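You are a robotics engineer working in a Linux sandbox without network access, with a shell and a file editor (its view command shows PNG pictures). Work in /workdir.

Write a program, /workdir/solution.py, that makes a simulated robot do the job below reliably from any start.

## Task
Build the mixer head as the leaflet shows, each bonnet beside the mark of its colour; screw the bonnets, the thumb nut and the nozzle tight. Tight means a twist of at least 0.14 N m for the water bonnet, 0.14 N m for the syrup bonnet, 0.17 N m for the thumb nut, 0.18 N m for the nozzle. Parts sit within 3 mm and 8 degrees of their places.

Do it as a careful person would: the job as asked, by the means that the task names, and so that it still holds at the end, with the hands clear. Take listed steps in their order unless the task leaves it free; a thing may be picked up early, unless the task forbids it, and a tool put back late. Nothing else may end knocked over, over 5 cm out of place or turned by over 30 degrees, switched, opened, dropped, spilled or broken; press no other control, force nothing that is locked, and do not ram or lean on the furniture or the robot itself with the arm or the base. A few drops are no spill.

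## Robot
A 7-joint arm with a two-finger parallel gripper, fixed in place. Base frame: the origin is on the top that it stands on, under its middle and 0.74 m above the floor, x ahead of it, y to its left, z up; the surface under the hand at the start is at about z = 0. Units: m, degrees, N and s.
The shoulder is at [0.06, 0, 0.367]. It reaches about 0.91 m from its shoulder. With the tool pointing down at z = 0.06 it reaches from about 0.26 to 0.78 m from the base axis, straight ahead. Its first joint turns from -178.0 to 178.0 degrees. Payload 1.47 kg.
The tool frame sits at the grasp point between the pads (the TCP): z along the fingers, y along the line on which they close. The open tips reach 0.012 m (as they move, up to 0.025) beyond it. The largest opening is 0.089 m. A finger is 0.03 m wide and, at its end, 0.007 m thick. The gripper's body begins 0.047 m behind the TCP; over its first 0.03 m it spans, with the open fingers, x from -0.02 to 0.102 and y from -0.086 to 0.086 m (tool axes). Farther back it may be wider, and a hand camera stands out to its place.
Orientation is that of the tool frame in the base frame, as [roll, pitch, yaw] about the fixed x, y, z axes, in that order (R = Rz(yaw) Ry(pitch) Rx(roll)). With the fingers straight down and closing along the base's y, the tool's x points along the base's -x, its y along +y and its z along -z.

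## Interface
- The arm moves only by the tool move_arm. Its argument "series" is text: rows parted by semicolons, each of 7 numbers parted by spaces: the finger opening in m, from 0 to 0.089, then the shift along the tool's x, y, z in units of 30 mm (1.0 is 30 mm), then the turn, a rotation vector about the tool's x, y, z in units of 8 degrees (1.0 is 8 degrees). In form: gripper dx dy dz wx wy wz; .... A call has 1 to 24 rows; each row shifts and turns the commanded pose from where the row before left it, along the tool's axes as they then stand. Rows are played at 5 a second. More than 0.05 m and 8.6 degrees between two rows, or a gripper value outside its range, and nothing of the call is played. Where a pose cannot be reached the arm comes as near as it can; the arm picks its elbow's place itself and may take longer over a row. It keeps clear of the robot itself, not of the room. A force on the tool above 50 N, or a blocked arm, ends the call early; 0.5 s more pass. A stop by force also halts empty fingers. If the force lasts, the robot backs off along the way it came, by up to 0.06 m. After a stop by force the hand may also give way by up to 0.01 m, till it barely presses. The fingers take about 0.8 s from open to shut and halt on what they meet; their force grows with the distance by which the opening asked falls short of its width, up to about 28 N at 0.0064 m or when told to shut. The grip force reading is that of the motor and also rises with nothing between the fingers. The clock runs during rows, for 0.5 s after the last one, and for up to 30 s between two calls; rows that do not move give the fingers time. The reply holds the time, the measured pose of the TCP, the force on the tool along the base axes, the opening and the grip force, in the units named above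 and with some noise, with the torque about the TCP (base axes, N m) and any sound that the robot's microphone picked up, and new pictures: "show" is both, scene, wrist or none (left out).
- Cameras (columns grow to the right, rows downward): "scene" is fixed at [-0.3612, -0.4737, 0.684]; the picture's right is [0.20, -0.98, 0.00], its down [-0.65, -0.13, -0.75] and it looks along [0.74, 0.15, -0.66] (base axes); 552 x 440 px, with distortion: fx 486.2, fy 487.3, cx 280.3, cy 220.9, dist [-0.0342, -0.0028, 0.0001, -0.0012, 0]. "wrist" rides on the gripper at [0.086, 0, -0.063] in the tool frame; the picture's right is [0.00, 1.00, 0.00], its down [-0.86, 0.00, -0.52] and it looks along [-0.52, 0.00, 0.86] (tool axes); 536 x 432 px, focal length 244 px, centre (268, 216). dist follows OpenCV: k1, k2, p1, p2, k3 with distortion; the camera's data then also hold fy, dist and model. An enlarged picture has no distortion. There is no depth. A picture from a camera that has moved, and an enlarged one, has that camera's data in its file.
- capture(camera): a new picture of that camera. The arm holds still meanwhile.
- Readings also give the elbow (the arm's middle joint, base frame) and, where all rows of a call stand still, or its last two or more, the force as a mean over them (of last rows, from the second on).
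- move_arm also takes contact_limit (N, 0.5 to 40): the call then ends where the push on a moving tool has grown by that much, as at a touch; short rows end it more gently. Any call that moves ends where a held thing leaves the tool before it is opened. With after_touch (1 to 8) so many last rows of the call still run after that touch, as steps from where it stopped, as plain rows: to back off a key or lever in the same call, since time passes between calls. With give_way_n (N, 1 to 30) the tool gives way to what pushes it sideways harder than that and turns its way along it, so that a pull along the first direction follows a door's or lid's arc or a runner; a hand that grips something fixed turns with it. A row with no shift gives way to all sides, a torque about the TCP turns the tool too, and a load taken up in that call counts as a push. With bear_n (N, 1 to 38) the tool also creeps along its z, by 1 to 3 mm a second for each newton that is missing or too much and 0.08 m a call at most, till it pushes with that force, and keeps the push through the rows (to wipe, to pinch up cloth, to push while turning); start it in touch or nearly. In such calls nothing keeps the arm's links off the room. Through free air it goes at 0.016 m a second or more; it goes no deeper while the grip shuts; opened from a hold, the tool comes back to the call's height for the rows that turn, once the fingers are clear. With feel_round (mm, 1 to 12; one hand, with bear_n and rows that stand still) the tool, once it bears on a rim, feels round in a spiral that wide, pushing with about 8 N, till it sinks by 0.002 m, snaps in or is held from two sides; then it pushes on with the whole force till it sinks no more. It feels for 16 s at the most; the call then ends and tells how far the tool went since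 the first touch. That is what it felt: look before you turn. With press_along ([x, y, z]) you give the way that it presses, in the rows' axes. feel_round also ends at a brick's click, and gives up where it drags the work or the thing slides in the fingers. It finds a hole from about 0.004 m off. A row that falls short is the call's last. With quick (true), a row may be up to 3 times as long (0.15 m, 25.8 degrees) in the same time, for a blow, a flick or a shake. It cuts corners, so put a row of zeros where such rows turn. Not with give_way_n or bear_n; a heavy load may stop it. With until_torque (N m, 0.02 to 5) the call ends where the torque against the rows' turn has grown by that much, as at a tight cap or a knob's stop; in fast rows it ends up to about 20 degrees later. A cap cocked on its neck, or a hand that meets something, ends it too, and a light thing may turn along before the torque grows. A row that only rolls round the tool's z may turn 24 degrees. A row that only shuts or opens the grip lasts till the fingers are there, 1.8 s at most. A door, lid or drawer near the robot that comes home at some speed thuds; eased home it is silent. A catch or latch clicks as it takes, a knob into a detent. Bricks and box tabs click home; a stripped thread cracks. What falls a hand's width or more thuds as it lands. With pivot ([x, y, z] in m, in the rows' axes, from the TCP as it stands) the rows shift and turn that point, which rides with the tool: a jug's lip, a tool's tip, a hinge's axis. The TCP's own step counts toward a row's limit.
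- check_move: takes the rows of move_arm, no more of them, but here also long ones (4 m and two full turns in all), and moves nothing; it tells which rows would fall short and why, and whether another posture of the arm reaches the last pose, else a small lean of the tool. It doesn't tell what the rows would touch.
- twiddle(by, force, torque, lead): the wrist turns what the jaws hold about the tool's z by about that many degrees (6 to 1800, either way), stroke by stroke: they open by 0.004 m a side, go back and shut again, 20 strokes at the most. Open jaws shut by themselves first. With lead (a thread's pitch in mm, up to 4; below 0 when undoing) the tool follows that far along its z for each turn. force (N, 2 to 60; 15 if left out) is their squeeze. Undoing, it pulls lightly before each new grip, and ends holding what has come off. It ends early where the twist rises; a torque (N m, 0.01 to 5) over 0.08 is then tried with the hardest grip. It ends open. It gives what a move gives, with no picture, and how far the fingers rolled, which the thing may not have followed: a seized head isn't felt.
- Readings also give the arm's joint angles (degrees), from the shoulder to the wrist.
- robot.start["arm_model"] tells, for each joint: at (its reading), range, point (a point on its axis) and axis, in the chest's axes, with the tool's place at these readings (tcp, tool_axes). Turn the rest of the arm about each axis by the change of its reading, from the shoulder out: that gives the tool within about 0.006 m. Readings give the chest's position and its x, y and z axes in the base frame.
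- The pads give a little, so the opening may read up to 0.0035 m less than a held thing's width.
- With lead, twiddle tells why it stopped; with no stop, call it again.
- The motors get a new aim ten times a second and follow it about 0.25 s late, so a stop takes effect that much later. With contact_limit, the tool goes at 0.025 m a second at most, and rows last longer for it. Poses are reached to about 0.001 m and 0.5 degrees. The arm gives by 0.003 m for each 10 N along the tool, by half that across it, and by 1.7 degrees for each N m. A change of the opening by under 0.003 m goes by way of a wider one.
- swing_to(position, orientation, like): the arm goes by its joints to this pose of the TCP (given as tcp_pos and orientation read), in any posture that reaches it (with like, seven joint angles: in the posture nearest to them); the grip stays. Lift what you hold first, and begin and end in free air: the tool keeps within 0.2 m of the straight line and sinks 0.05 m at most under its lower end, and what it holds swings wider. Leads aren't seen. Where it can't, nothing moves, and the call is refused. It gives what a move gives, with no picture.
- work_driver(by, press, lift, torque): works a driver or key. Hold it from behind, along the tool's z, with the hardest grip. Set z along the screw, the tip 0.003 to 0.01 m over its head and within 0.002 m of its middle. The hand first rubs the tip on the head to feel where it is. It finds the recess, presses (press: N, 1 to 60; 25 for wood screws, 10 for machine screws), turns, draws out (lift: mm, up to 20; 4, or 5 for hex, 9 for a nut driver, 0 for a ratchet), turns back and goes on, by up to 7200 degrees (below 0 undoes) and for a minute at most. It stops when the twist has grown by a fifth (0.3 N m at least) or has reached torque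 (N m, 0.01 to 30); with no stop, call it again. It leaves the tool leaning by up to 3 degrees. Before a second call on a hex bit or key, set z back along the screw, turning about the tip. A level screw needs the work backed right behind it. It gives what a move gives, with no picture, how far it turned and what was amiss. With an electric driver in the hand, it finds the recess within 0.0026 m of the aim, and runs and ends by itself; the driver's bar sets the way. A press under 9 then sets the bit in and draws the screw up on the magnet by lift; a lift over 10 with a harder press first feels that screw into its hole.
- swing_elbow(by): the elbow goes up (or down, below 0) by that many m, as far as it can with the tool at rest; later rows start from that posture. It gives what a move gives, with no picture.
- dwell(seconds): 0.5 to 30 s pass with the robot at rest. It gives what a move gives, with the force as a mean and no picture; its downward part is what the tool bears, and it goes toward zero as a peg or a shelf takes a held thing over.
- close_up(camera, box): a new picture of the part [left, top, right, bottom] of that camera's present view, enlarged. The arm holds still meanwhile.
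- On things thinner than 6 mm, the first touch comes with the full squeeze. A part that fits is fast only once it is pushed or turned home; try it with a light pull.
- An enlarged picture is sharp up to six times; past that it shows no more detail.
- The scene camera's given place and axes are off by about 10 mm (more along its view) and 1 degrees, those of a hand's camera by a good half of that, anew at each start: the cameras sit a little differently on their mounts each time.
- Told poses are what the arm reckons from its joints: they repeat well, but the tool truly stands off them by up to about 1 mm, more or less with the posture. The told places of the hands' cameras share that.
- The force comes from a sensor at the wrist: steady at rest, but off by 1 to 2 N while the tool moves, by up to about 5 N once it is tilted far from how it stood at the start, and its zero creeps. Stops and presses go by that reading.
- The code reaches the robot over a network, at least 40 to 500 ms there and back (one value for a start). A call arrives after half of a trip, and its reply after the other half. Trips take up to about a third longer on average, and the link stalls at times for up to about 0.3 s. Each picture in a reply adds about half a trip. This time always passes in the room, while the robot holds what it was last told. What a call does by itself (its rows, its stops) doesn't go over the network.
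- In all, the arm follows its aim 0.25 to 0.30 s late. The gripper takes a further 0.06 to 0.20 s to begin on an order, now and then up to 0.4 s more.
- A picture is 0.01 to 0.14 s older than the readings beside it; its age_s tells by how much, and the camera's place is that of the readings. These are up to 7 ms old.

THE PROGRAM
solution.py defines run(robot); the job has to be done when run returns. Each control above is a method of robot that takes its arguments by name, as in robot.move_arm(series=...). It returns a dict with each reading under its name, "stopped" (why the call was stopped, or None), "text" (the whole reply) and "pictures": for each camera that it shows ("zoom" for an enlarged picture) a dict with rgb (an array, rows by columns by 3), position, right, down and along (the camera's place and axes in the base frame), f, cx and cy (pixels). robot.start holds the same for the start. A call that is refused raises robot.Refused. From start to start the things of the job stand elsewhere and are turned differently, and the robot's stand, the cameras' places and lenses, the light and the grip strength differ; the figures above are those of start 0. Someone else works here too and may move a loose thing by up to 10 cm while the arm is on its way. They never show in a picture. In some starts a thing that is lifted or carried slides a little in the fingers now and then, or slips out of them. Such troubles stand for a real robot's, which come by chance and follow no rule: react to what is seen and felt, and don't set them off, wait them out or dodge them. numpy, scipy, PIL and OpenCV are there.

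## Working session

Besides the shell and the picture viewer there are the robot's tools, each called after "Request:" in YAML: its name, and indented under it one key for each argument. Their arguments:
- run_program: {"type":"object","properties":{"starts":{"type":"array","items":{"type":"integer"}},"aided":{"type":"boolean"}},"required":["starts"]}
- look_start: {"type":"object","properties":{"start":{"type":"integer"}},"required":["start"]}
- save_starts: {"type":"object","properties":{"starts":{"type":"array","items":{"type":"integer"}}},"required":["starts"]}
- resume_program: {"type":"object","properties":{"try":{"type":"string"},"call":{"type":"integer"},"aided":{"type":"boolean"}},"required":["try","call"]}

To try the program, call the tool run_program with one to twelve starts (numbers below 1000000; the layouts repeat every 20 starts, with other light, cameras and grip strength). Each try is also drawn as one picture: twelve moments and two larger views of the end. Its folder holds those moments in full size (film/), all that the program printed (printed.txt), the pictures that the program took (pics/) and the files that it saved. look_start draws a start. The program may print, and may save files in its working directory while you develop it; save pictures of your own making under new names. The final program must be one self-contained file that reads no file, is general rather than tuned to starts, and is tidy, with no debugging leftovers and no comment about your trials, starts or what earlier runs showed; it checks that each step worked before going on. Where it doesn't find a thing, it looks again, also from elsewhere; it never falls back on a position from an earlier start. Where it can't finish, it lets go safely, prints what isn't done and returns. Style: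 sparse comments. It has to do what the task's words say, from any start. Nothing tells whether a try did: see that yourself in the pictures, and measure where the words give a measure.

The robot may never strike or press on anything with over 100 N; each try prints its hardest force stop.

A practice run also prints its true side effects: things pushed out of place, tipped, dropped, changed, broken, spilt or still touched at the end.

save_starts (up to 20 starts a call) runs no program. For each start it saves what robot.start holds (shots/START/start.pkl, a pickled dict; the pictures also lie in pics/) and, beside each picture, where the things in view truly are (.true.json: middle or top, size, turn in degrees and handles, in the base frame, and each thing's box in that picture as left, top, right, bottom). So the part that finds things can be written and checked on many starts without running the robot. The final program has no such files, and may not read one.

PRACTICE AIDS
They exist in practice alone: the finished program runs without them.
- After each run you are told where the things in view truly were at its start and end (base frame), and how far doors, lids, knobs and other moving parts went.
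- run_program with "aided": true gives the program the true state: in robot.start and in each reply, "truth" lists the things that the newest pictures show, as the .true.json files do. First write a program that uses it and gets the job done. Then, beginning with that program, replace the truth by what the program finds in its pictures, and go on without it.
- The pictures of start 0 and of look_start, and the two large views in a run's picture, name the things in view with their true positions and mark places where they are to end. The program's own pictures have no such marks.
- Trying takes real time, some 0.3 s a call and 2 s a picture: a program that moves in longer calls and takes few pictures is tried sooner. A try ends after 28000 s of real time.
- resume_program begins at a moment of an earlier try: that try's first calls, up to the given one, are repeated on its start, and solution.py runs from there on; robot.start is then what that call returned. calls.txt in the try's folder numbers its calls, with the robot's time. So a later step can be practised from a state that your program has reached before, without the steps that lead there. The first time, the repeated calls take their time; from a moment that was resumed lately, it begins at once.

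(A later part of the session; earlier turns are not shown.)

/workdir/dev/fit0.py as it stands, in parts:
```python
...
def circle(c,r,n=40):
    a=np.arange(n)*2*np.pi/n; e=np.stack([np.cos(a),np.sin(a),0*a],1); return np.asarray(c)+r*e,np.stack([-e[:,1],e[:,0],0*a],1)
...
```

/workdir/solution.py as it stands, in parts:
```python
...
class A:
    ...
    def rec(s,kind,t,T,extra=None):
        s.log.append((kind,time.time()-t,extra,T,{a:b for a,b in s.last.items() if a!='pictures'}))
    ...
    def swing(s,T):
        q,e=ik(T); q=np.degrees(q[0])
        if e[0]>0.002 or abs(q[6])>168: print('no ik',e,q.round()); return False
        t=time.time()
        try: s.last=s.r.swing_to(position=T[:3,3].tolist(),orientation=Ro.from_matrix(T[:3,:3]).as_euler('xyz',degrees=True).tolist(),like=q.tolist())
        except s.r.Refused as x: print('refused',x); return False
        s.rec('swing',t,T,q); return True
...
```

View /workdir/tmp/a.png

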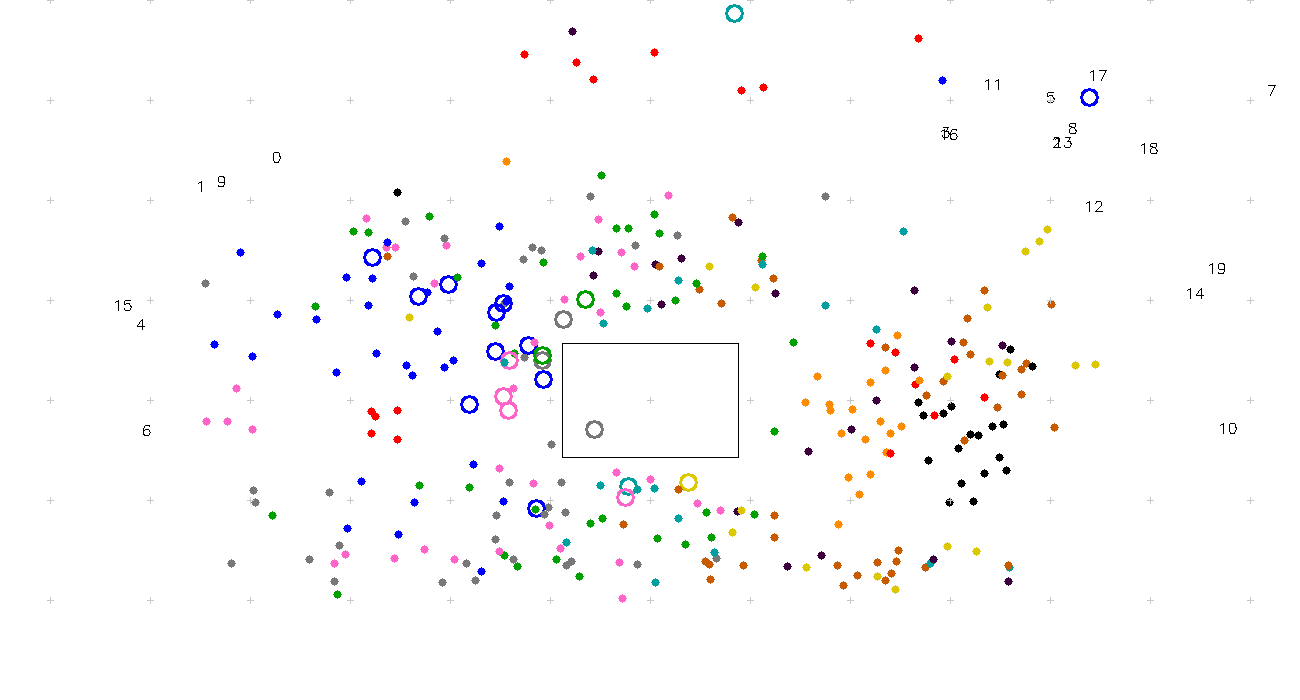

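View /workdir/tmp/b.png

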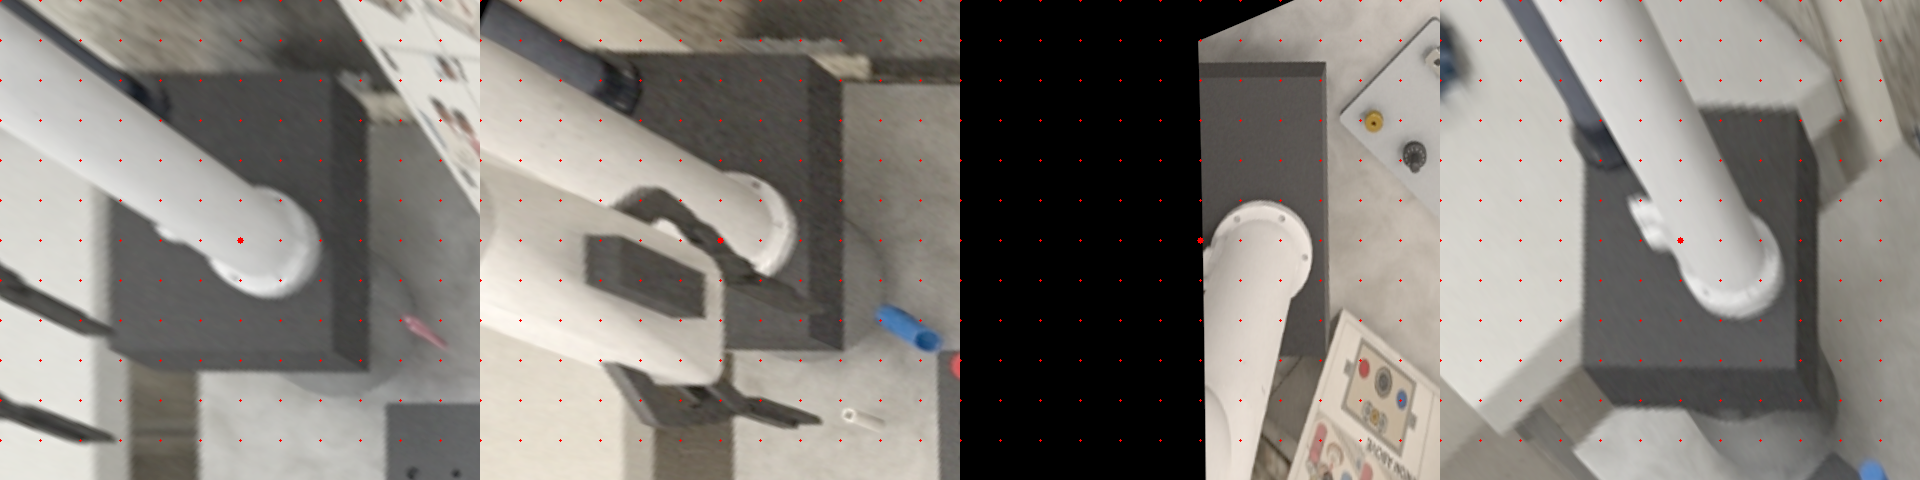

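```bash
cd /workdir; df -h . | tail -1
mkdir -p src; cat > src/a_base.py <<'E'
"""Builds the mixer head: finds the parts, stands them up where needed, fits them and screws them tight."""
import cv2
import numpy as np
from scipy.spatial.transform import Rotation

MM = 0.001
UP = np.array([0.0, 0.0, 1.0])


class Trouble(Exception):
    """A step did not work; it may be tried again."""


def unit(v):
    return v / (np.linalg.norm(v, axis=-1, keepdims=True) + 1e-12)


def frame(R=np.eye(3), p=(0, 0, 0)):
    R, p = np.asarray(R, float), np.asarray(p, float)
    T = np.zeros(np.broadcast_shapes(R.shape[:-2], p.shape[:-1]) + (4, 4))
    T[..., :3, :3], T[..., :3, 3], T[..., 3, 3] = R, p, 1
    return T


def turn(vector):
    return Rotation.from_rotvec(vector).as_matrix()


def about(axis, degrees):
    return turn(np.radians(np.asarray(degrees, float))[..., None] * np.eye(3)["xyz".index(axis)])


def flat(x, y, yaw=0.0, z=0.0):
    return frame(about("z", yaw), (x, y, z))


def moved(T, shift):
    return frame(p=shift) @ T


def apply(T, points):
    return points @ np.swapaxes(T[..., :3, :3], -1, -2) + (T[..., None, :3, 3] if T.ndim > 2 else T[:3, 3])


def inverse(T):
    return np.linalg.inv(T)


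def heading(v):
    return np.degrees(np.arctan2(v[..., 1], v[..., 0]))


def angle(a, b):
    return np.degrees(np.arccos(np.clip((unit(a) * unit(b)).sum(-1), -1, 1)))


def swing_onto(a, b):
    """The smallest rotation that takes direction a to direction b."""
    normal = np.cross(a, b)
    if np.linalg.norm(normal) < 1e-9:
        normal = np.cross(a, np.eye(3)[np.argmin(np.abs(a))])
    return turn(unit(normal) * np.radians(angle(a, b)))


def grid(*axes):
    return np.stack(np.meshgrid(*axes, indexing="ij"), -1).reshape(-1, len(axes)).astype(float)


def span(low, high, step):
    return np.linspace(low, high, int(round((high - low) / step)) + 1)


# ---------------------------------------------------------------- kinematics

SHOULDER = np.array([0.06, 0.0, 0.367])
LINKS = np.array([[0, 0, 0], [0, 0, 0.293], [0.0525, 0, 0], [-0.0775, 0, 0.3425], [0, 0, 0],
                  [-0.076, 0, 0.097], [0, 0, 0.1498]])
JOINT_LOW = np.array([-150, -100, -170, 24, -120, -85, -163])
JOINT_HIGH = np.array([150, 110, 170, 174, 120, 165, 163])
DOWN = about("y", 180)


def forward(joints):
    """Tool poses and the places of the joints for rows of joint angles."""
    q = np.radians(np.atleast_2d(joints))
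    R, p, places = np.tile(np.eye(3), (len(q), 1, 1)), np.tile(SHOULDER, (len(q), 1)), []
    for i, link in enumerate(LINKS):
        c, s = np.cos(q[:, i, None]), np.sin(q[:, i, None])
        a, b = (2, 0) if i % 2 else (0, 1)
        R[:, :, a], R[:, :, b] = c * R[:, :, a] + s * R[:, :, b], c * R[:, :, b] - s * R[:, :, a]
        places.append(p)
        p = p + R @ link
    return frame(R * [-1, -1, 1], p), np.stack(places, 1)


def posture(poses):
    """Elbow-up joint angles for tool poses, and whether they reach them."""
    def between(a, b, normal):
        return np.arctan2((np.cross(a, b) * normal).sum(1), (a * b).sum(1))

    T = poses.reshape(-1, 4, 4)
    z = T[:, :3, 2]
    heel = T[:, :3, 3] - SHOULDER - (LINKS[5, 2] + LINKS[6, 2]) * z
    upper, fore = np.hypot(LINKS[2, 0], LINKS[1, 2]), np.hypot(LINKS[3, 0], LINKS[3, 2])
    kink, crook = np.arctan2(LINKS[2, 0], LINKS[1, 2]), np.arctan2(-LINKS[3, 0], LINKS[3, 2])
    y6 = unit(np.cross(UP, T[:, :3, 3] - SHOULDER))
    for _ in range(16):
        wrist = heel - LINKS[5, 0] * unit(np.cross(y6, z))
        q1, out = np.arctan2(wrist[:, 1], wrist[:, 0]), np.hypot(wrist[:, 0], wrist[:, 1])
        bend = np.arccos(np.clip(((wrist ** 2).sum(1) - upper ** 2 - fore ** 2) / (2 * upper * fore), -1, 1))
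        q2 = np.arctan2(out, wrist[:, 2]) - np.arctan2(fore * np.sin(bend), upper + fore * np.cos(bend)) - kink
        q4 = bend + kink + crook
        y4 = np.stack([-np.sin(q1), np.cos(q1), 0 * q1], 1)
        z5 = np.sin(q2 + q4)[:, None] * np.cross(y4, UP) + np.cos(q2 + q4)[:, None] * UP
        hinge = np.cross(z5, z)
        hinge *= np.where((hinge * y4).sum(1) < 0, -1, 1)[:, None]
        y6 = unit(y6 + unit(hinge + 1e-4 * y4))
    q = np.degrees(np.stack([q1, q2, 0 * q1, q4, between(y4, y6, z5), between(z5, z, y6),
                             between(y6, -T[:, :3, 1], z)], 1))
    miss = np.linalg.norm(forward(q)[0][:, :3, 3] - T[:, :3, 3], axis=1)
    return q, (miss < 3 * MM) & ((q > JOINT_LOW) & (q < JOINT_HIGH)).all(1)


# ---------------------------------------------------------------- shapes of the hand and of obstacles

FULL_OPEN = 0.089


def tip_depth(opening):
    """How far the finger tips stand beyond the TCP; they travel on an arc."""
    return -0.03004 + np.sqrt(0.055 ** 2 - (opening / 2 - 0.009) ** 2)


def hand_balls(opening):
    """The hand as rows of x, y, z and radius in the tool frame."""
    half, tip = opening / 2 / MM, tip_depth(opening) / MM
    rim = [(x, 0) for x in span(-11, 11, 4.4)] + [(s * 13.9, -1.2) for s in (-1, 1)]
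    rim += [(s * 15, -z) for s in (-1, 1) for z in (4, 9, 15, 22, 30, 39)]
    finger = [(x, half + y, tip + z, 0) for x, z in rim for y in (0, 7)]
    finger += [(x, half + 8.5, tip - z, 4.5) for x in (-3.5, 3.5) for z in (12, 19, 26, 33)]
    finger += [(x, half + 11, tip - 46, 9) for x in (-6, 6)]
    finger += [(0, half + 25, tip - 56, 10), (0, 46 + 0.72 * half, -44 - 0.45 * half, 11)]
    finger = np.array(finger)
    palm = [(0, y, -67, 22) for y in (-32, -11, 11, 32)] + [(0, y, -100, 33) for y in (-20, 20)]
    palm += [(0, 0, -140, 46), (-42, 0, -90, 21), (-42, 0, -110, 21), (92, 0, -74, 23), (70, 0, -92, 11), (52, 0, -106, 11)]
    return np.vstack([finger, finger * [1, -1, 1, 1], palm]) * MM


def arm_balls(joints):
    """Middles of balls, 5 cm in radius, along the forearm and wrist."""
    T, at = forward(joints)
    knee = at[:, 6] - LINKS[5, 2] * T[:, :3, 2]
    chain = [(at[:, 3], at[:, 4], 7), (at[:, 4], knee, 2), (knee, at[:, 6], 3)]
    return np.stack([a + (b - a) * (i + 1) / n for a, b, n in chain for i in range(n)], 1)


class Solid:
    """A box, or a cylinder along its z when given two half sizes."""

    def __init__(self, pose, half):
        self.pose, self.half = pose, np.asarray(half, float)

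    def distance(self, points):
        p = np.abs((points - self.pose[:3, 3]) @ self.pose[:3, :3])
        if len(self.half) == 2:
            p = np.stack([np.hypot(p[..., 0], p[..., 1]), p[..., 2]], -1)
        d = p - self.half
        return np.sqrt((np.maximum(d, 0) ** 2).sum(-1)) + np.minimum(d.max(-1), 0)


def block(T, x, y, z):
    """A box between limits in mm in the frame T."""
    limits = np.array([x, y, z]) * MM
    return Solid(T @ frame(p=limits.mean(1)), np.diff(limits)[:, 0] / 2)


def drum(T, x, y, radius, low, high):
    return Solid(T @ frame(p=np.array([x, y, (low + high) / 2]) * MM), np.array([radius, (high - low) / 2]) * MM)


def clearance(points, radii, solids, limit=0.03):
    """For each row of balls, its least distance from the solids, counted up to the limit."""
    least = np.full(len(points), limit)
    low, high = points.min((0, 1)), points.max((0, 1))
    radii = np.broadcast_to(radii, points.shape[:2])
    for solid in solids:
        extent = np.abs(solid.pose[:3, :3]) @ solid.half[[0, -2, -1]] + limit + radii[0].max()
        a, b = solid.pose[:3, 3] - extent, solid.pose[:3, 3] + extent
        if (a < high).all() and (b > low).all():
            rows, cols = np.nonzero(((points > a) & (points < b)).all(-1))
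            np.minimum.at(least, rows, solid.distance(points[rows, cols]) - radii[rows, cols])
    return least


STAND = [block(np.eye(4), (-135, 150), (-160, 210), (66, 103)), drum(np.eye(4), 0, 0, 105, 0, 70),
         drum(np.eye(4), 60, 0, 70, 100, 430), drum(np.eye(4), -90, 140, 45, 100, 1200)]
E
cat > src/b_arm.py <<'E'


# ---------------------------------------------------------------- the arm

class Arm:
    def __init__(self, robot):
        self.robot, self.state, self.grip = robot, robot.start, FULL_OPEN

    @property
    def pose(self):
        R = Rotation.from_euler("xyz", self.state["orientation"], degrees=True).as_matrix()
        return frame(R, self.state["tcp_pos"])

    @property
    def joints(self):
        return np.array(self.state["joint angles"], float)

    @property
    def opening(self):
        return self.state["opening"]

    def call(self, name, **arguments):
        try:
            self.state = getattr(self.robot, name)(**arguments)
        except self.robot.Refused as refusal:
            raise Trouble(f"{name} was refused: {refusal}")
        return self.state["stopped"]

    def rows(self, start, goal, step=0.04):
        shift = goal[:3, 3] - start[:3, 3]
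        spin = Rotation.from_matrix(start[:3, :3].T @ goal[:3, :3]).as_rotvec()
        n = int(max(1, np.ceil(np.linalg.norm(shift) / step), np.ceil(np.degrees(np.linalg.norm(spin)) / 8)))
        return [[self.grip, *((start[:3, :3] @ turn(spin * i / n)).T @ shift / n / 0.03), *(np.degrees(spin) / n / 8)]
                for i in range(n)]

    def still(self, count=1):
        return [[self.grip, 0, 0, 0, 0, 0, 0]] * count

    def play(self, rows, **options):
        for i in range(0, len(rows), 24):
            series = ";".join(" ".join(f"{value:.5f}" for value in row) for row in rows[i:i + 24])
            if self.call("move_arm", series=series, **options):
                break
        return self.state["stopped"]

    def line(self, *goals, step=0.04, **options):
        """Straight moves through the goals; tells why they were stopped, if they were."""
        starts = (self.pose,) + goals
        return self.play([row for a, b in zip(starts, goals) for row in self.rows(a, b, step)], **options)

    def swing(self, goal, joints):
        angles = Rotation.from_matrix(goal[:3, :3]).as_euler("xyz", degrees=True)
        return self.call("swing_to", position=goal[:3, 3].tolist(), orientation=angles.tolist(), like=joints.tolist())

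    def set_grip(self, opening):
        self.grip = float(np.clip(opening, 0, FULL_OPEN))
        self.play(self.still())
E
cat > src/c_view.py <<'E'


# ---------------------------------------------------------------- pictures and edge fitting

def camera_pose(picture):
    axes = np.array([picture["right"], picture["down"], picture["along"]]).T
    return frame(Rotation.from_matrix(axes).as_matrix(), picture["position"])


def nudge(change):
    return frame(turn(change[3:]), change[:3])


class Lens:
    """A pinhole camera at a pose."""

    def __init__(self, pose, f, middle, size):
        self.pose, self.f, self.middle, self.size = pose, f, np.array(middle, float), np.array(size)

    @property
    def eye(self):
        return self.pose[:3, 3]

    def project(self, points):
        p = (points - self.eye) @ self.pose[:3, :3]
        return self.middle + self.f * p[..., :2] / np.maximum(p[..., 2:], 1e-3)

    def inside(self, pixels, border=3):
        return ((pixels >= border) & (pixels < self.size - border)).all(-1)

    def onto(self, pixels, height):
        """Where the pixels' rays meet a level plane."""
        rays = (pixels - self.middle) / self.f @ self.pose[:3, :2].T + self.pose[:3, 2]
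        return self.eye + rays * (height - self.eye[2]) / np.minimum(rays[..., 2:], -1e-3)

    def pixel(self, point):
        """The size of a pixel at a point."""
        return ((point - self.eye) @ self.pose[:3, 2]) / self.f


def sample(image, pixels):
    uv = np.asarray(pixels, np.float32).reshape(-1, 2)
    padded = np.zeros((-(-len(uv) // 1024) * 1024, 2), np.float32)
    padded[:len(uv)] = uv
    values = cv2.remap(image, padded.reshape(-1, 1024, 2), None, cv2.INTER_LINEAR, borderMode=cv2.BORDER_REPLICATE)
    return values.reshape(len(padded), -1)[:len(uv)].reshape(np.shape(pixels)[:-1] + image.shape[2:])


class View(Lens):
    def __init__(self, picture, mount=np.eye(4), hand=()):
        self.rgb, self.told, self.hand = picture["rgb"], camera_pose(picture), hand
        super().__init__(self.told @ mount, picture["f"], (picture["cx"], picture["cy"]), self.rgb.shape[1::-1])
        self.image = cv2.GaussianBlur(self.rgb.astype(np.float32), (0, 0), 0.8)

    def normals(self, points, tangents):
        pixels = self.project(points)
        along = unit(self.project(points + 1e-5 * tangents) - pixels)
        return pixels, along[:, ::-1] * [1, -1]

    def contrast(self, pixels, normals, reach):
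        """The colour step at each half pixel across the expected edges."""
        offsets = span(-reach - 1, reach + 1, 0.5)
        across = pixels[:, None] + offsets[:, None] * normals[:, None]
        colours = np.mean([sample(self.image, across + side * normals[:, None, ::-1] * [1, -1])
                           for side in (-1.5, 0, 1.5)], 0)
        return offsets[1:-1], np.linalg.norm(colours[:, 2:] - colours[:, :-2], axis=2)

    def edges(self, points, tangents, reach):
        """The nearest clear edge for each outline point: its pixel, its normal and a weight."""
        pixels, normals = self.normals(points, tangents)
        offsets, step = self.contrast(pixels, normals, reach)
        peak = (step[:, 1:-1] >= step[:, 2:]) & (step[:, 1:-1] > step[:, :-2])
        merit = peak * np.sqrt(step[:, 1:-1]) * np.exp(-0.5 * (offsets[1:-1] / (0.6 * reach)) ** 2)
        i, j = np.arange(len(step)), merit.argmax(1) + 1
        before, top, after = step[i, j - 1], step[i, j], step[i, j + 1]
        offset = offsets[j] + 0.25 * np.clip((before - after) / (before - 2 * top + after - 1e-9), -1, 1)
        weight = np.clip((top - 2) / 8, 0, 1) * self.inside(pixels) * peak.any(1)
        return pixels + offset[:, None] * normals, normals, weight


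def ring(x, y, z, radius, count=32):
    """Points and tangents round a level circle."""
    a = (np.arange(count) + 0.5) * 2 * np.pi / count
    return np.stack([x + radius * np.cos(a), y + radius * np.sin(a), z + 0 * a, -np.sin(a), np.cos(a), 0 * a], 1)


def stroke(a, b, count):
    a, b = np.array(a, float), np.array(b, float)
    points = a + (np.arange(count)[:, None] + 0.7) / (count + 0.4) * (b - a)
    return np.hstack([points, np.tile(unit(b - a), (count, 1))])


def rectangle(x, y, z, half_x, half_y, count, corner=0):
    sides = [stroke((x - half_x + corner, y + s * half_y, z), (x + half_x - corner, y + s * half_y, z), count) for s in (-1, 1)]
    sides += [stroke((x + s * half_x, y - half_y + corner, z), (x + s * half_x, y + half_y - corner, z), count) for s in (-1, 1)]
    return np.vstack(sides)


def in_metres(*curves):
    return np.vstack(curves) * [MM, MM, MM, 1, 1, 1]


def placed(T, curve):
    return apply(T, curve[:, :3]), curve[:, 3:] @ T[:3, :3].T


def hidden(points, eye, solids):
    """Which points lie behind one of the solids."""
    covered = np.zeros(len(points), bool)
    rays, far = unit(eye - points), np.linalg.norm(eye - points, axis=1)
    for solid in solids:
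        radius = np.linalg.norm(solid.half)
        mid = ((solid.pose[:3, 3] - points) * rays).sum(1)
        near = np.linalg.norm(points + mid[:, None] * rays - solid.pose[:3, 3], axis=1) < radius
        near = np.flatnonzero(near & (mid > -radius) & ~covered)
        if len(near):
            depth = np.clip(mid[near, None] + radius * np.linspace(-1, 1, 25), 2 * MM, far[near, None])
            covered[near] = solid.distance(points[near, None] + depth[..., None] * rays[near, None]).min(1) < -0.4 * MM
    return covered


def solve(residuals, x, scale, rounds=3):
    """Robust Gauss-Newton; residuals(x) gives the measured terms and the prior terms."""
    measured, prior = residuals(x)
    base = np.r_[measured, prior]
    J = np.array([(np.concatenate(residuals(x + d)) - base) / 1e-6 for d in np.eye(len(x)) * 1e-6]).T
    step = np.zeros(len(x))
    for _ in range(rounds):
        weight = np.r_[1 / (1 + ((base + J @ step)[:len(measured)] / scale) ** 2), np.ones(len(prior))]
        step = -np.linalg.solve(J.T @ (J * weight[:, None]), J.T @ (base * weight))
    return x + step
E
cat > dev/build.py <<'E'
import sys,glob,os
os.chdir('/workdir')
# usage: build.py [final] [extra files...]
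args=sys.argv[1:]; final='final' in args
s=''.join(open(f).read() for f in sorted(glob.glob('src/*.py')))
if final:
    s=''.join(l for l in s.splitlines(True) if not l.strip().startswith('trace('))
else:
    for f in args: s+='\n'+open(f).read()
    s+='\n'+open('dev/rec.py').read()
open('solution.py','w').write(s)
open('dev/sol.py','w').write(''.join(open(f).read() for f in sorted(glob.glob('src/*.py')))+'\ndef trace(*a,**k):\n    if VERBOSE: print(*a)\nVERBOSE=False\n')
E
cat > dev/rec.py <<'E'
import pickle as _pk, time as _tm, traceback as _tb
_LOG=[]; _TXT=[]
def trace(*a,**k):
    with np.printoptions(precision=2,suppress=True,linewidth=250):
        _TXT.append('[%d p%d %.0fs] '%(_Rec.calls,_Rec.pics,_Rec.t)+' '.join(('%.2f'%x if isinstance(x,float) else str(x)) for x in a))
    if k: _LOG.append(('data',a[0],k,_Rec.pics))
class _Rec:
    calls=0; pics=0; t=0.0
    def __init__(s,r): s._r=r; s.start=r.start; s.Refused=r.Refused; _LOG.append(('start',{k:v for k,v in r.start.items() if k!='pictures'}))
    def __getattr__(s,n):
        def f(**k):
            t=_tm.time(); _Rec.calls+=1
            try: r=getattr(s._r,n)(**k)
            except s.Refused as e: _LOG.append(('refused',n,k,str(e))); trace('REFUSED',n,e); raise
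            if r.get('pictures'): _Rec.pics+=1
            _Rec.t=r.get('time_s',_Rec.t); s.truth=r.get('truth',getattr(s,'truth',None))
            _LOG.append(('call',n,k,{a:b for a,b in r.items() if a!='pictures'},{c:{a:b for a,b in p.items() if a!='rgb'} for c,p in (r.get('pictures') or {}).items()},_Rec.pics,_tm.time()-t))
            if r.get('stopped'): trace('   stop:',r['stopped'][:150])
            return r
        return f
_run=run
def run(robot):
    t=_tm.time(); c=_tm.process_time()
    try: _run(_Rec(robot))
    except Exception: trace(_tb.format_exc()); print(_tb.format_exc()[-600:])
    finally:
        print('real %.0f cpu %.0f pics %d'%(_tm.time()-t,_tm.process_time()-c,_Rec.pics))
        _pk.dump(_LOG,open('log.pkl','wb')); open('trace.txt','w').write('\n'.join(_TXT)+'\n')
E
```

```text
/dev/vda        252G  1.5G   80G   2% /
```

Request:
save_starts:
  starts: [120,221,322,423,524,625,726,827,928,1029,1130,1231,1332,1433,1534,1635,1736,1837,1938,2039]

```text
shots/120: start.pkl, pics/000_scene.true.json, pics/000_wrist.true.json
shots/221: start.pkl, pics/000_scene.true.json, pics/000_wrist.true.json
shots/322: start.pkl, pics/000_scene.true.json, pics/000_wrist.true.json
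shots/423: start.pkl, pics/000_scene.true.json, pics/000_wrist.true.json
shots/524: start.pkl, pics/000_scene.true.json, pics/000_wrist.true.json
shots/625: start.pkl, pics/000_scene.true.json, pics/000_wrist.true.json
shots/726: start.pkl, pics/000_scene.true.json, pics/000_wrist.true.json
shots/827: start.pkl, pics/000_scene.true.json, pics/000_wrist.true.json
shots/928: start.pkl, pics/000_scene.true.json, pics/000_wrist.true.json
shots/1029: start.pkl, pics/000_scene.true.json, pics/000_wrist.true.json
shots/1130: start.pkl, pics/000_scene.true.json, pics/000_wrist.true.json
shots/1231: start.pkl, pics/000_scene.true.json, pics/000_wrist.true.json
shots/1332: start.pkl, pics/000_scene.true.json, pics/000_wrist.true.json
shots/1433: start.pkl, pics/000_scene.true.json, pics/000_wrist.true.json
shots/1534: start.pkl, pics/000_scene.true.json, pics/000_wrist.true.json
shots/1635: start.pkl, pics/000_scene.true.json, pics/000_wrist.true.json
shots/1736: start.pkl, pics/000_scene.true.json, pics/000_wrist.true.json
shots/1837: start.pkl, pics/000_scene.true.json, pics/000_wrist.true.json
shots/1938: start.pkl, pics/000_scene.true.json, pics/000_wrist.true.json
shots/2039: start.pkl, pics/000_scene.true.json, pics/000_wrist.true.json
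```

```bash
cd /workdir; cat > src/d_body.py <<'E'


# ---------------------------------------------------------------- the valve body (mm; x toward SYRUP, y toward the posts)

DECK = 40.0
LABEL = (63.0, 15.0, 19.0, 11.35)
SOCKET, BOSS, POST = (63.0, -19.0), (0.0, -23.0), (23.0, 38.5)
BODY_EDGES = in_metres(*[rectangle(s * LABEL[0], LABEL[1], DECK, *LABEL[2:], 12) for s in (-1, 1)],
                       *[ring(s * SOCKET[0], SOCKET[1], DECK + 9, 9.1) for s in (-1, 1)],
                       ring(*BOSS, DECK + 11, 7.55), ring(*BOSS, DECK + 11, 19.8))
LABEL_MIDDLES = np.array([[-LABEL[0], LABEL[1], DECK], [LABEL[0], LABEL[1], DECK]]) * MM


def body_solids(T):
    return [block(T, (-88, 88), (-57.5, 57.5), (0, DECK)), block(T, (-98, 98), (-67, 67), (0, 4)),
            block(T, (-121, 121), (-12, 12), (0, 8)), drum(T, *BOSS, 20, DECK, DECK + 11),
            drum(T, 0, POST[1], 3, DECK, DECK + 49),
            *[drum(T, s * SOCKET[0], SOCKET[1], 12, DECK, DECK + 9) for s in (-1, 1)],
            *[drum(T, s * POST[0], POST[1], 4.8, DECK, DECK + 40) for s in (-1, 1)]]


def blobs(mask, least):
    count, _, stats, middles = cv2.connectedComponentsWithStats(mask.astype(np.uint8))
    keep = np.flatnonzero(stats[:, 4] >= least)
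    return middles[keep[keep > 0]], stats[keep[keep > 0]]


def find_labels(view):
    """The pixels of the blue and the red label with a plain deck round them, and the body's pose; or None."""
    r, g, b = np.moveaxis(view.image + 4, -1, 0)
    found = []
    for mask in ((b > 1.2 * r) & (b > 1.1 * g), (r > 1.65 * g) & (b > 0.75 * g)):
        size = max(3, int(view.f / 90) | 1)
        middles, stats = blobs(cv2.morphologyEx(mask.astype(np.uint8), cv2.MORPH_CLOSE, np.ones((size, size))), 20)
        corners = [view.onto(middles + step, DECK * MM) for step in ((0, 0), (1, 0), (0, 1))]
        area = stats[:, 4] * np.abs(np.cross(corners[1] - corners[0], corners[2] - corners[0])[:, 2])
        share = area / (4 * LABEL[2] * LABEL[3] * MM * MM)
        keep = (share > 0.45) & (share < 1.45)
        found.append(list(zip(middles[keep], corners[0][keep])))
    plain = np.vstack([grid(span(-78, 78, 12), [-49], [DECK]), grid([-34, 34], span(-36, 12, 8), [DECK]),
                       grid([-75, -55, 55, 75], [38, 48], [DECK])]) * MM
    best, choice = 0.6, None
    for blue_pixel, blue in found[0]:
        for red_pixel, red in found[1]:
            if abs(np.linalg.norm(red - blue) / MM - 2 * LABEL[0]) < 12:
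                T = flat(*(red + blue)[:2] / 2, heading(red - blue)) @ flat(0, -LABEL[1] * MM)
                colours = sample(view.image, view.project(apply(T, plain))) + 4
                usual = np.median(colours, 0)
                merit = np.mean(np.abs(np.log(colours / usual)).max(1) < 0.15) * (usual[0] > usual[2] > 50)
                if merit > best:
                    best, choice = merit, (np.array([blue_pixel, red_pixel]), T)
    return choice


def fit_mount(views, labels, body):
    """The hand camera's true seat and the body's pose, from views of the body from several sides."""
    def settle(x):
        for view in views:
            view.pose = view.told @ nudge(x[:6])
        return body @ flat(x[6], x[7], np.degrees(x[8]))

    def prior(x):
        return np.r_[x[:3] / 0.005, x[3:6] / 0.01]

    def by_labels(x):
        T = settle(x)
        return np.concatenate([(v.project(apply(T, LABEL_MIDDLES)) - u).ravel() for v, u in zip(views, labels)]), prior(x)

    def by_edges(x):
        points = apply(settle(x), BODY_EDGES[:, :3])
        return np.concatenate([((v.project(points) - u) * n).sum(1) * w for v, (u, n, w) in zip(views, seen)]), prior(x)

    x = np.zeros(9)
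    for scale in (50, 5, 2):
        x = solve(by_labels, x, scale)
    for reach in (6, 4, 3, 2):
        T = settle(x)
        seen = [view.edges(*placed(T, BODY_EDGES), reach) for view in views]
        x = solve(by_edges, x, 0.2 * reach)
    misses = np.abs(by_edges(x)[0])
    return nudge(x[:6]), settle(x), np.median(misses[misses > 0])
E
cat > src/h_cell.py <<'E'


# ---------------------------------------------------------------- moving about and looking

class Cell:
    """The arm, its hand camera and what is known of the bench."""

    def __init__(self, robot):
        self.robot, self.arm = robot, Arm(robot)
        picture = robot.start["pictures"]["wrist"]
        self.native = Lens(inverse(self.arm.pose) @ camera_pose(picture), picture["f"],
                           (picture["cx"], picture["cy"]), picture["rgb"].shape[1::-1])
        self.mount, self.body, self.furniture, self.things, self.held = np.eye(4), None, [], [], None

    @property
    def seat(self):
        return self.native.pose @ self.mount

    def solids(self, but=()):
        loose = [solid for thing in self.things if thing is not self.held and thing not in but for solid in thing.solids()]
        return STAND + self.furniture + loose

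    def room(self, poses, opening, load=None, but=(), joints=None, limit=0.03):
        """How far the hand, its load and the arm stay from everything at each pose."""
        balls = hand_balls(opening) if load is None else np.vstack([hand_balls(opening), load])
        points, solids = apply(poses, balls[:, :3]), self.solids(but)
        least = np.minimum(clearance(points, balls[:, 3], solids, limit), (points[..., 2] - balls[:, 3]).min(1))
        if joints is not None:
            points = arm_balls(joints)
            least = np.minimum(least, np.minimum(clearance(points, 0.055, solids, limit), points[..., 2].min(1) - 0.055))
        return least

    def load(self):
        return None if self.held is None else self.held.balls(self.held.in_hand)

    def route(self, goal):
        """Poses to swing through so as to come to the goal clear of everything."""
        def clear(a, b, first, last):
            steps = np.linspace(0, 1, int(np.abs(b - a).max() / 2) + 3)
            joints = a + steps[:, None] * (b - a)
            poses = forward(joints)[0]
            room = self.room(poses, self.arm.opening, self.load(), joints=joints)
            need = np.full(len(steps), 0.018)
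            for end, counts in ((0, first), (-1, last)):
                if counts:
                    away = np.linalg.norm(poses[:, :3, 3] - poses[end, :3, 3], axis=1)
                    need = np.minimum(need, room[end] - MM + 0.15 * away)
            return (room >= need).all()

        here, start, finish = self.arm.pose, self.arm.joints, posture(goal)[0][0]
        if clear(start, finish, True, True):
            return [(goal, finish)]
        for height in (0.17, 0.21, 0.26, 0.33, 0.42):
            lifted = []
            for T in (here, goal):
                raised = moved(T, UP * max(0, height - T[2, 3]))
                inward = unit((SHOULDER - T[:3, 3]) * [1, 1, 0])
                tries = np.array([moved(raised, inward * d) for d in (0, 0.03, -0.04, 0.07, -0.1)])
                joints, reached = posture(tries)
                lifted.append((tries[reached.argmax()], joints[reached.argmax()]) if reached.any() else None)
            for vias in (lifted[:1], lifted[1:], lifted):
                if all(via is not None for via in vias):
                    chain = [start] + [joints for _, joints in vias] + [finish]
                    if all(clear(chain[i], chain[i + 1], i == 0, i == len(vias)) for i in range(len(vias) + 1)):
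                        return vias + [(goal, finish)]
        raise Trouble("no clear way")

    def travel(self, goal):
        for pose, joints in self.route(goal):
            if self.arm.swing(pose, joints):
                raise Trouble(f"stopped on the way: {self.arm.state['stopped']}")

    def sight(self, target, distance, slant=0, toward=None, roll=None):
        """A free pose whose camera looks at the target, about slant degrees off the vertical."""
        yaw, pitch, side, scale = grid(span(0, 340, 20), (-30, -15, 0, 15, 27, 42, 57), (-25, 0, 25), (1, 1.25)).T
        R = about("z", yaw) @ DOWN @ about("y", pitch) @ about("x", side)
        look = R @ self.seat[:3, :3] @ unit(np.array([0, -0.08, 1]))
        poses = frame(R, target - look * (distance * scale)[:, None] - R @ self.seat[:3, 3])
        joints, reached = posture(poses)
        cost = ((angle(look, -UP) - slant) / 15) ** 2 + 6 * (scale - 1) + (joints[:, 4] / 70) ** 2
        cost += np.abs((joints - self.arm.joints) * [1.5, 1.5, 0, 1, 1, 1, 0.8]).max(1) / 60
        if toward is not None:
            cost += (angle(-look * [1, 1, 0], toward) / 40) ** 2
        if roll is not None:
            cost += ((joints[:, 6] - roll) / 20) ** 2 + (side / 20) ** 2
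        order = np.flatnonzero(reached)[np.argsort(cost[reached])]
        for batch in np.array_split(order, len(order) // 16 + 1):
            if len(batch):
                free = self.room(poses[batch], self.arm.opening, self.load(), joints=joints[batch]) > 0.02
                if free.any():
                    return poses[batch[free.argmax()]]
        raise Trouble("no place to look from")

    def shoot(self, points, least=0.0):
        """An enlarged picture that holds the points."""
        lens = self.native
        pixels = Lens(self.arm.pose @ self.seat, lens.f, lens.middle, lens.size).project(points)
        low, high = pixels.min(0), pixels.max(0)
        half = lens.size / 2 * np.clip(max(((high - low) / lens.size).max(), least), 1 / 6, 0.95)
        middle = np.clip((low + high) / 2, half, lens.size - half)
        box = np.clip(np.r_[middle - half, middle + half], 0, np.tile(lens.size, 2))
        try:
            picture = self.robot.close_up(camera="wrist", box=box.tolist())["pictures"]["zoom"]
        except self.robot.Refused as refusal:
            raise Trouble(f"no picture: {refusal}")
        tool = camera_pose(picture) @ inverse(lens.pose)
        half, tip = self.arm.opening / 2 / MM, tip_depth(self.arm.opening) / MM
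        hand = [block(tool, x, sorted((s * (half + a), s * (half + b))), (tip - c, tip - d)) for s in (-1, 1)
                for x, a, b, c, d in (((-15, 15), 0.5, 7, 40, 0), ((-9, 9), 6, 14, 46, 7), ((-15, 15), 1, 45, 75, 36))]
        view = View(picture, self.mount, hand)
        view.tool = tool
        return view

    def around(self, point, radius):
        """Corners of a square that faces the camera."""
        axes = (self.arm.pose @ self.seat)[:3, :2]
        return point + grid((-radius, radius), (-0.8 * radius, 0.8 * radius)) @ axes.T

    def find_body(self):
        for camera in ("wrist", "scene"):
            found = find_labels(View(self.robot.start["pictures"][camera]))
            if found:
                return found[1]
        here = self.arm.pose[:3, 3]
        for bearing, out in grid((0, 25, -25, 50, -50), (0.5, 0.4)):
            spot = about("z", heading(here) + bearing) @ [out, 0, 0]
            self.travel(self.sight(spot, 0.48, 10))
            found = find_labels(self.shoot(spot[None], 0.7))
            if found:
                return found[1]
        raise Trouble("the valve body was not found")

    def calibrate(self):
        """Finds the body, and with it how the hand camera really sits."""
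        self.body = self.find_body()
        self.furniture = [block(self.body, (-520, 520), (-250, 250), (0, 95))] + leaflet_zone(self.body)
        sign = np.sign(self.arm.joints[6]) or 1
        views, labels = [], []
        for roll, distance, slant in ((135, 0.31, 12), (45, 0.26, 31), (-45, 0.24, 40), (-135, 0.27, 31),
                                      (0, 0.3, 10), (90, 0.33, 20), (-90, 0.33, 20)):
            middle = apply(self.body, np.array([0, 0, DECK * MM]))
            self.travel(self.sight(middle, distance, slant, roll=sign * roll))
            view = self.shoot(self.around(middle, 0.135 if views else 0.19))
            found = find_labels(view)
            if found:
                views.append(view)
                labels.append(found[0])
                self.body = found[1] if len(views) == 1 else self.body
            if len(views) >= 4:
                mount, body, miss = fit_mount(views, labels, self.body)
                trace("calibrated", mount[:3, 3] / MM, body[:2, 3] / MM, heading(body[:3, 0]), miss, mount=mount, body=body)
                if miss < 0.6:
                    self.mount, self.body = mount, body
                    return views
        raise Trouble("the valve body could not be measured")

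    def survey(self):
        views = []
        spots = apply(self.body, grid(span(-0.38, 0.38, 0.19), (-0.1, 0.11), [0.02]))
        order = np.argsort(heading(spots - SHOULDER))
        for spot in spots[order[::-1] if self.arm.joints[0] > heading(self.body[:3, 3]) else order]:
            try:
                self.travel(self.sight(spot, 0.34, 10))
                views.append(self.shoot(self.around(spot, 0.2)))
            except Trouble as trouble:
                trace("survey", trouble)
        return views


def leaflet_zone(body):
    """Where the leaflet may stand, till it has been seen."""
    return [block(body, (-360, 360), (170 + 0.4 * z, 600), (z, z + 55)) for z in range(0, 270, 55)]
E
cat > dev/x3.py <<'E'
def run(robot):
    c=Cell(robot); c.calibrate(); vs=c.survey(); trace('survey done',len(vs))
    th=[t for t in robot.start['truth'] if t['name'].split()[-1] not in('board','leaflet') and .3<np.hypot(*t['centre'][:2])<.72]
    rng=np.random.default_rng(int(abs(c.body[0,3])*1e4))
    c.furniture=body_solids(c.body)+leaflet_zone(c.body)+[drum(np.eye(4),t['centre'][0]/MM,t['centre'][1]/MM,max(t['size'])/2/MM,0,t['centre'][2]/MM+max(t['size'])/2/MM) for t in robot.start['truth'] if t['name'].split()[-1] not in('board','leaflet')]
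    w=np.array([1 if any(k in t['name'] for k in('sleeve','piston','spring','coil ','bonnet')) and 'yoke' not in t['name'] else 2.5 for t in th])*[4 if t['tilt'] else 1 for t in th]
    for i in rng.choice(len(th),3,replace=False,p=w/w.sum()):
        t=th[i]; X=np.array(t['centre']); a=rng.uniform(0,360)
        for slant,d,b in((25,.16,0),(62,.22,120),(45,.16,240)):
            try:
                c.travel(c.sight(X,d+X[2]*0.5,slant,toward=about('z',a+b)[:,0])); v=c.shoot(c.around(X,max(t['size'])*.7+.008)); trace('part',t['name'],thing=t)
            except Trouble as e: trace('skip',e)
E
python3 dev/build.py dev/x3.py; cd dev; python3 - <<'E'
from sol import *
import pickle,glob,time
B=pickle.load(open('../tmp/bodies.pkl','rb'))
for f in sorted(glob.glob('../shots/*/start.pkl'),key=lambda f:int(f.split('/')[2])%20):
    s=int(f.split('/')[2]); d=pickle.load(open(f,'rb')); o=[]
    for cam in('wrist','scene'):
        r=find_labels(View(d['pictures'][cam])); o.append(None if r is None else (round(np.linalg.norm(r[1][:2,3]-B[s%20][0][:2])*1000),round(float(heading(r[1][:3,0])))))
    w=d['pictures']['wrist']
    print(s,o,end=' | ') ; assert 'dist' not in w and w['f']==244.3
class R: start=d
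c=Cell(R); c.body=c.find_body(); c.furniture=leaflet_zone(c.body)
t=time.time(); T=c.sight(c.body[:3,3],.3,10,roll=45); print(time.time()-t); t=time.time(); print(len(c.route(T)),time.time()-t, posture(T))
E
```

```text
120 [(26, 0), (42, 1)] | 0 [(27, 0), (0, 1)] | 221 [(11, 45), (23, 44)] | 1 [(0, 45), (3, 45)] | 2 [(0, 90), (21, 91)] | 322 [None, (13, 89)] | 3 [None, (19, 90)] | 423 [(7, 91), (20, 91)] | 524 [(31, -45), (54, -45)] | 4 [None, (0, -45)] | 5 [None, (0, 90)] | 625 [(16, 91), (21, 89)] | 726 [(12, 0), (29, 0)] | 6 [(17, 0), (0, 0)] | 827 [(273, 0), (265, 0)] | 7 [(258, 0), (271, -1)] | 8 [(28, 135), (0, 135)] | 928 [(23, 135), (18, 135)] | 1029 [(21, 0), (28, -1)] | 9 [(27, 0), (0, 0)] | 1130 [None, (49, 134)] | 10 [None, (101, 135)] | 11 [(23, -180), (0, 180)] | 1231 [(22, -180), (21, 179)] | 1332 [(24, 135), (44, 135)] | 12 [None, (0, 135)] | 13 [(0, 135), (21, 136)] | 1433 [(15, 136), (8, 134)] | 1534 [(11, 180), (20, -179)] | 14 [None, None] | 1635 [(11, 45), (35, 46)] | 15 [(19, 44), (1, 46)] | 1736 [(27, 91), (32, 90)] | 16 [(24, 89), (0, 92)] | 17 [None, (0, 180)] | 1837 [(24, -180), (18, 180)] | 1938 [(16, -180), (25, -180)] | 18 [(13, 180), (0, -180)] | 2039 [(27, -180), None] | 19 [None, (0, 179)] | 0.00829768180847168
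1 0.004212856292724609 (array([[ 15.97398805,   9.82380043,   0.        , 129.70487775,
        -18.00734004,  29.45268494,  50.83928029]]), array([ True]))
```

```bash
cd /workdir/dev; python3 - <<'E'
from sol import *
import pickle
B=pickle.load(open('../tmp/bodies.pkl','rb'))
np.set_printoptions(precision=2,suppress=True,linewidth=200)
for s,s2 in ((14,1534),(2039,19),(10,1130),(3,423),(17,1837)):
    d=pickle.load(open(f'../shots/{s}/start.pkl','rb')); d2=pickle.load(open(f'../shots/{s2}/start.pkl','rb'))
    T=(find_labels(View(d2['pictures']['wrist'])) or find_labels(View(d2['pictures']['scene'])))[1]
    for cam in ('wrist','scene'):
        v=View(d['pictures'][cam]); u=v.project(apply(T,np.array([[0,-.049,.04]])))[0]; r=find_labels(v)
        print(s,cam,u,sample(v.image,u[None]),v.project(apply(T,LABEL_MIDDLES)).ravel(), None if r is None else r[1][:2,3], T[:2,3])
E
```

```text
14 wrist [481.4  221.95] [[160.73 151.65 132.02]] [429.62 251.63 458.23 186.89] None [0.54 0.1 ]
14 scene [266.19 235.1 ] [[189.68 171.28 143.72]] [224.86 249.65 245.67 212.15] None [0.54 0.1 ]
2039 wrist [364.96 205.43] [[83.43 69.2  60.76]] [318.95 237.93 329.51 165.95] [0.54 0.1 ] [0.56 0.12]
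2039 scene [269.54 238.13] [[184.82 172.94 152.01]] [274.67 209.01 316.07 240.84] None [0.56 0.12]
10 wrist [302.05 283.59] [[230.   219.88 195.76]] [263.04 282.86 305.59 253.3 ] None [ 0.33 -0.45]
10 scene [260.26 288.5 ] [[109.64  93.69  74.22]] [214.   286.48 264.14 262.06] [ 0.3  -0.48] [ 0.33 -0.45]
3 wrist [353.33 285.55] [[207.4  188.5  160.82]] [327.1  263.03 390.51 262.5 ] None [ 0.25 -0.3 ]
3 scene [283.85 242.3 ] [[60.17 48.79 35.83]] [243.19 244.24 280.51 214.87] [ 0.24 -0.31] [ 0.25 -0.3 ]
17 wrist [271.42 281.64] [[254.2  253.54 239.93]] [242.36 301.96 238.94 258.47] None [0.45 0.3 ]
17 scene [280.4  242.56] [[153.01 129.73 104.08]] [237.3  250.22 269.26 216.  ] [0.44 0.32] [0.45 0.3 ]
```

```bash
cd /workdir; python3 - <<'E'
s=open('src/d_body.py').read()
a=s.index("    found = []\n"); b=s.index("    plain = np.vstack")
s=s[:a]+'''    size = max(3, int(view.f / 120) | 1)
    found = [], []
    for strength in (1.0, 1.25, 1.6):
        masks = (b > 1.08 * strength * r) & (b > g), (r > 1.4 * strength * g) & (b > 0.7 * g)
        for spots, mask in zip(found, masks):
            middles, stats = blobs(cv2.morphologyEx(mask.astype(np.uint8), cv2.MORPH_CLOSE, np.ones((size, size))), 20)
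            corners = [view.onto(middles + step, DECK * MM) for step in ((0, 0), (1, 0), (0, 1))]
            area = stats[:, 4] * np.abs(np.cross(corners[1] - corners[0], corners[2] - corners[0])[:, 2])
            misfit = np.abs(np.log(area / (4 * LABEL[2] * LABEL[3] * MM * MM) + 1e-9))
            spots += [spot for spot in zip(middles, corners[0], misfit) if spot[2] < 0.7]
'''+s[b:]
s=s.replace("best, choice = 0.6, None","best, choice = 0.5, None").replace("for blue_pixel, blue in found[0]:","for blue_pixel, blue, blue_misfit in found[0]:").replace("for red_pixel, red in found[1]:","for red_pixel, red, red_misfit in found[1]:")
s=s.replace("merit = np.mean(np.abs(np.log(colours / usual)).max(1) < 0.15) * (usual[0] > usual[2] > 50)","merit = np.mean(np.abs(np.log(colours / usual)).max(1) < 0.15) * (usual[0] > usual[2] > 50)\n                merit -= 0.2 * (blue_misfit + red_misfit)")
open('src/d_body.py','w').write(s)
E
python3 dev/build.py dev/x3.py; cd dev; python3 - <<'E'
from sol import *
import pickle,glob,time
B=pickle.load(open('../tmp/bodies.pkl','rb'))
for f in sorted(glob.glob('../shots/*/start.pkl'),key=lambda f:int(f.split('/')[2])%20):
    s=int(f.split('/')[2]); d=pickle.load(open(f,'rb')); o=[]
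    for cam in('wrist','scene'):
        r=find_labels(View(d['pictures'][cam])); o.append(None if r is None else (round(np.linalg.norm(r[1][:2,3]-B[s%20][0][:2])*1000)))
    print(s,o,end=' | ')
E
```

```text
120 [26, 42] | 0 [27, 0] | 221 [11, 23] | 1 [0, 3] | 2 [0, 21] | 322 [None, 13] | 3 [None, 19] | 423 [7, 20] | 524 [31, 54] | 4 [None, 0] | 5 [None, 0] | 625 [17, 21] | 726 [12, 29] | 6 [17, 0] | 827 [273, 264] | 7 [258, 271] | 8 [28, 1] | 928 [23, 18] | 1029 [21, 27] | 9 [27, 0] | 1130 [None, 49] | 10 [58, 101] | 11 [23, 0] | 1231 [23, 21] | 1332 [24, 44] | 12 [None, 0] | 13 [0, 21] | 1433 [14, 8] | 1534 [11, 20] | 14 [12, 0] | 1635 [10, 35] | 15 [18, 0] | 1736 [28, 32] | 16 [23, 0] | 17 [16, 0] | 1837 [24, 18] | 1938 [17, 25] | 18 [13, 1] | 2039 [27, 31] | 19 [19, 0] | 
```

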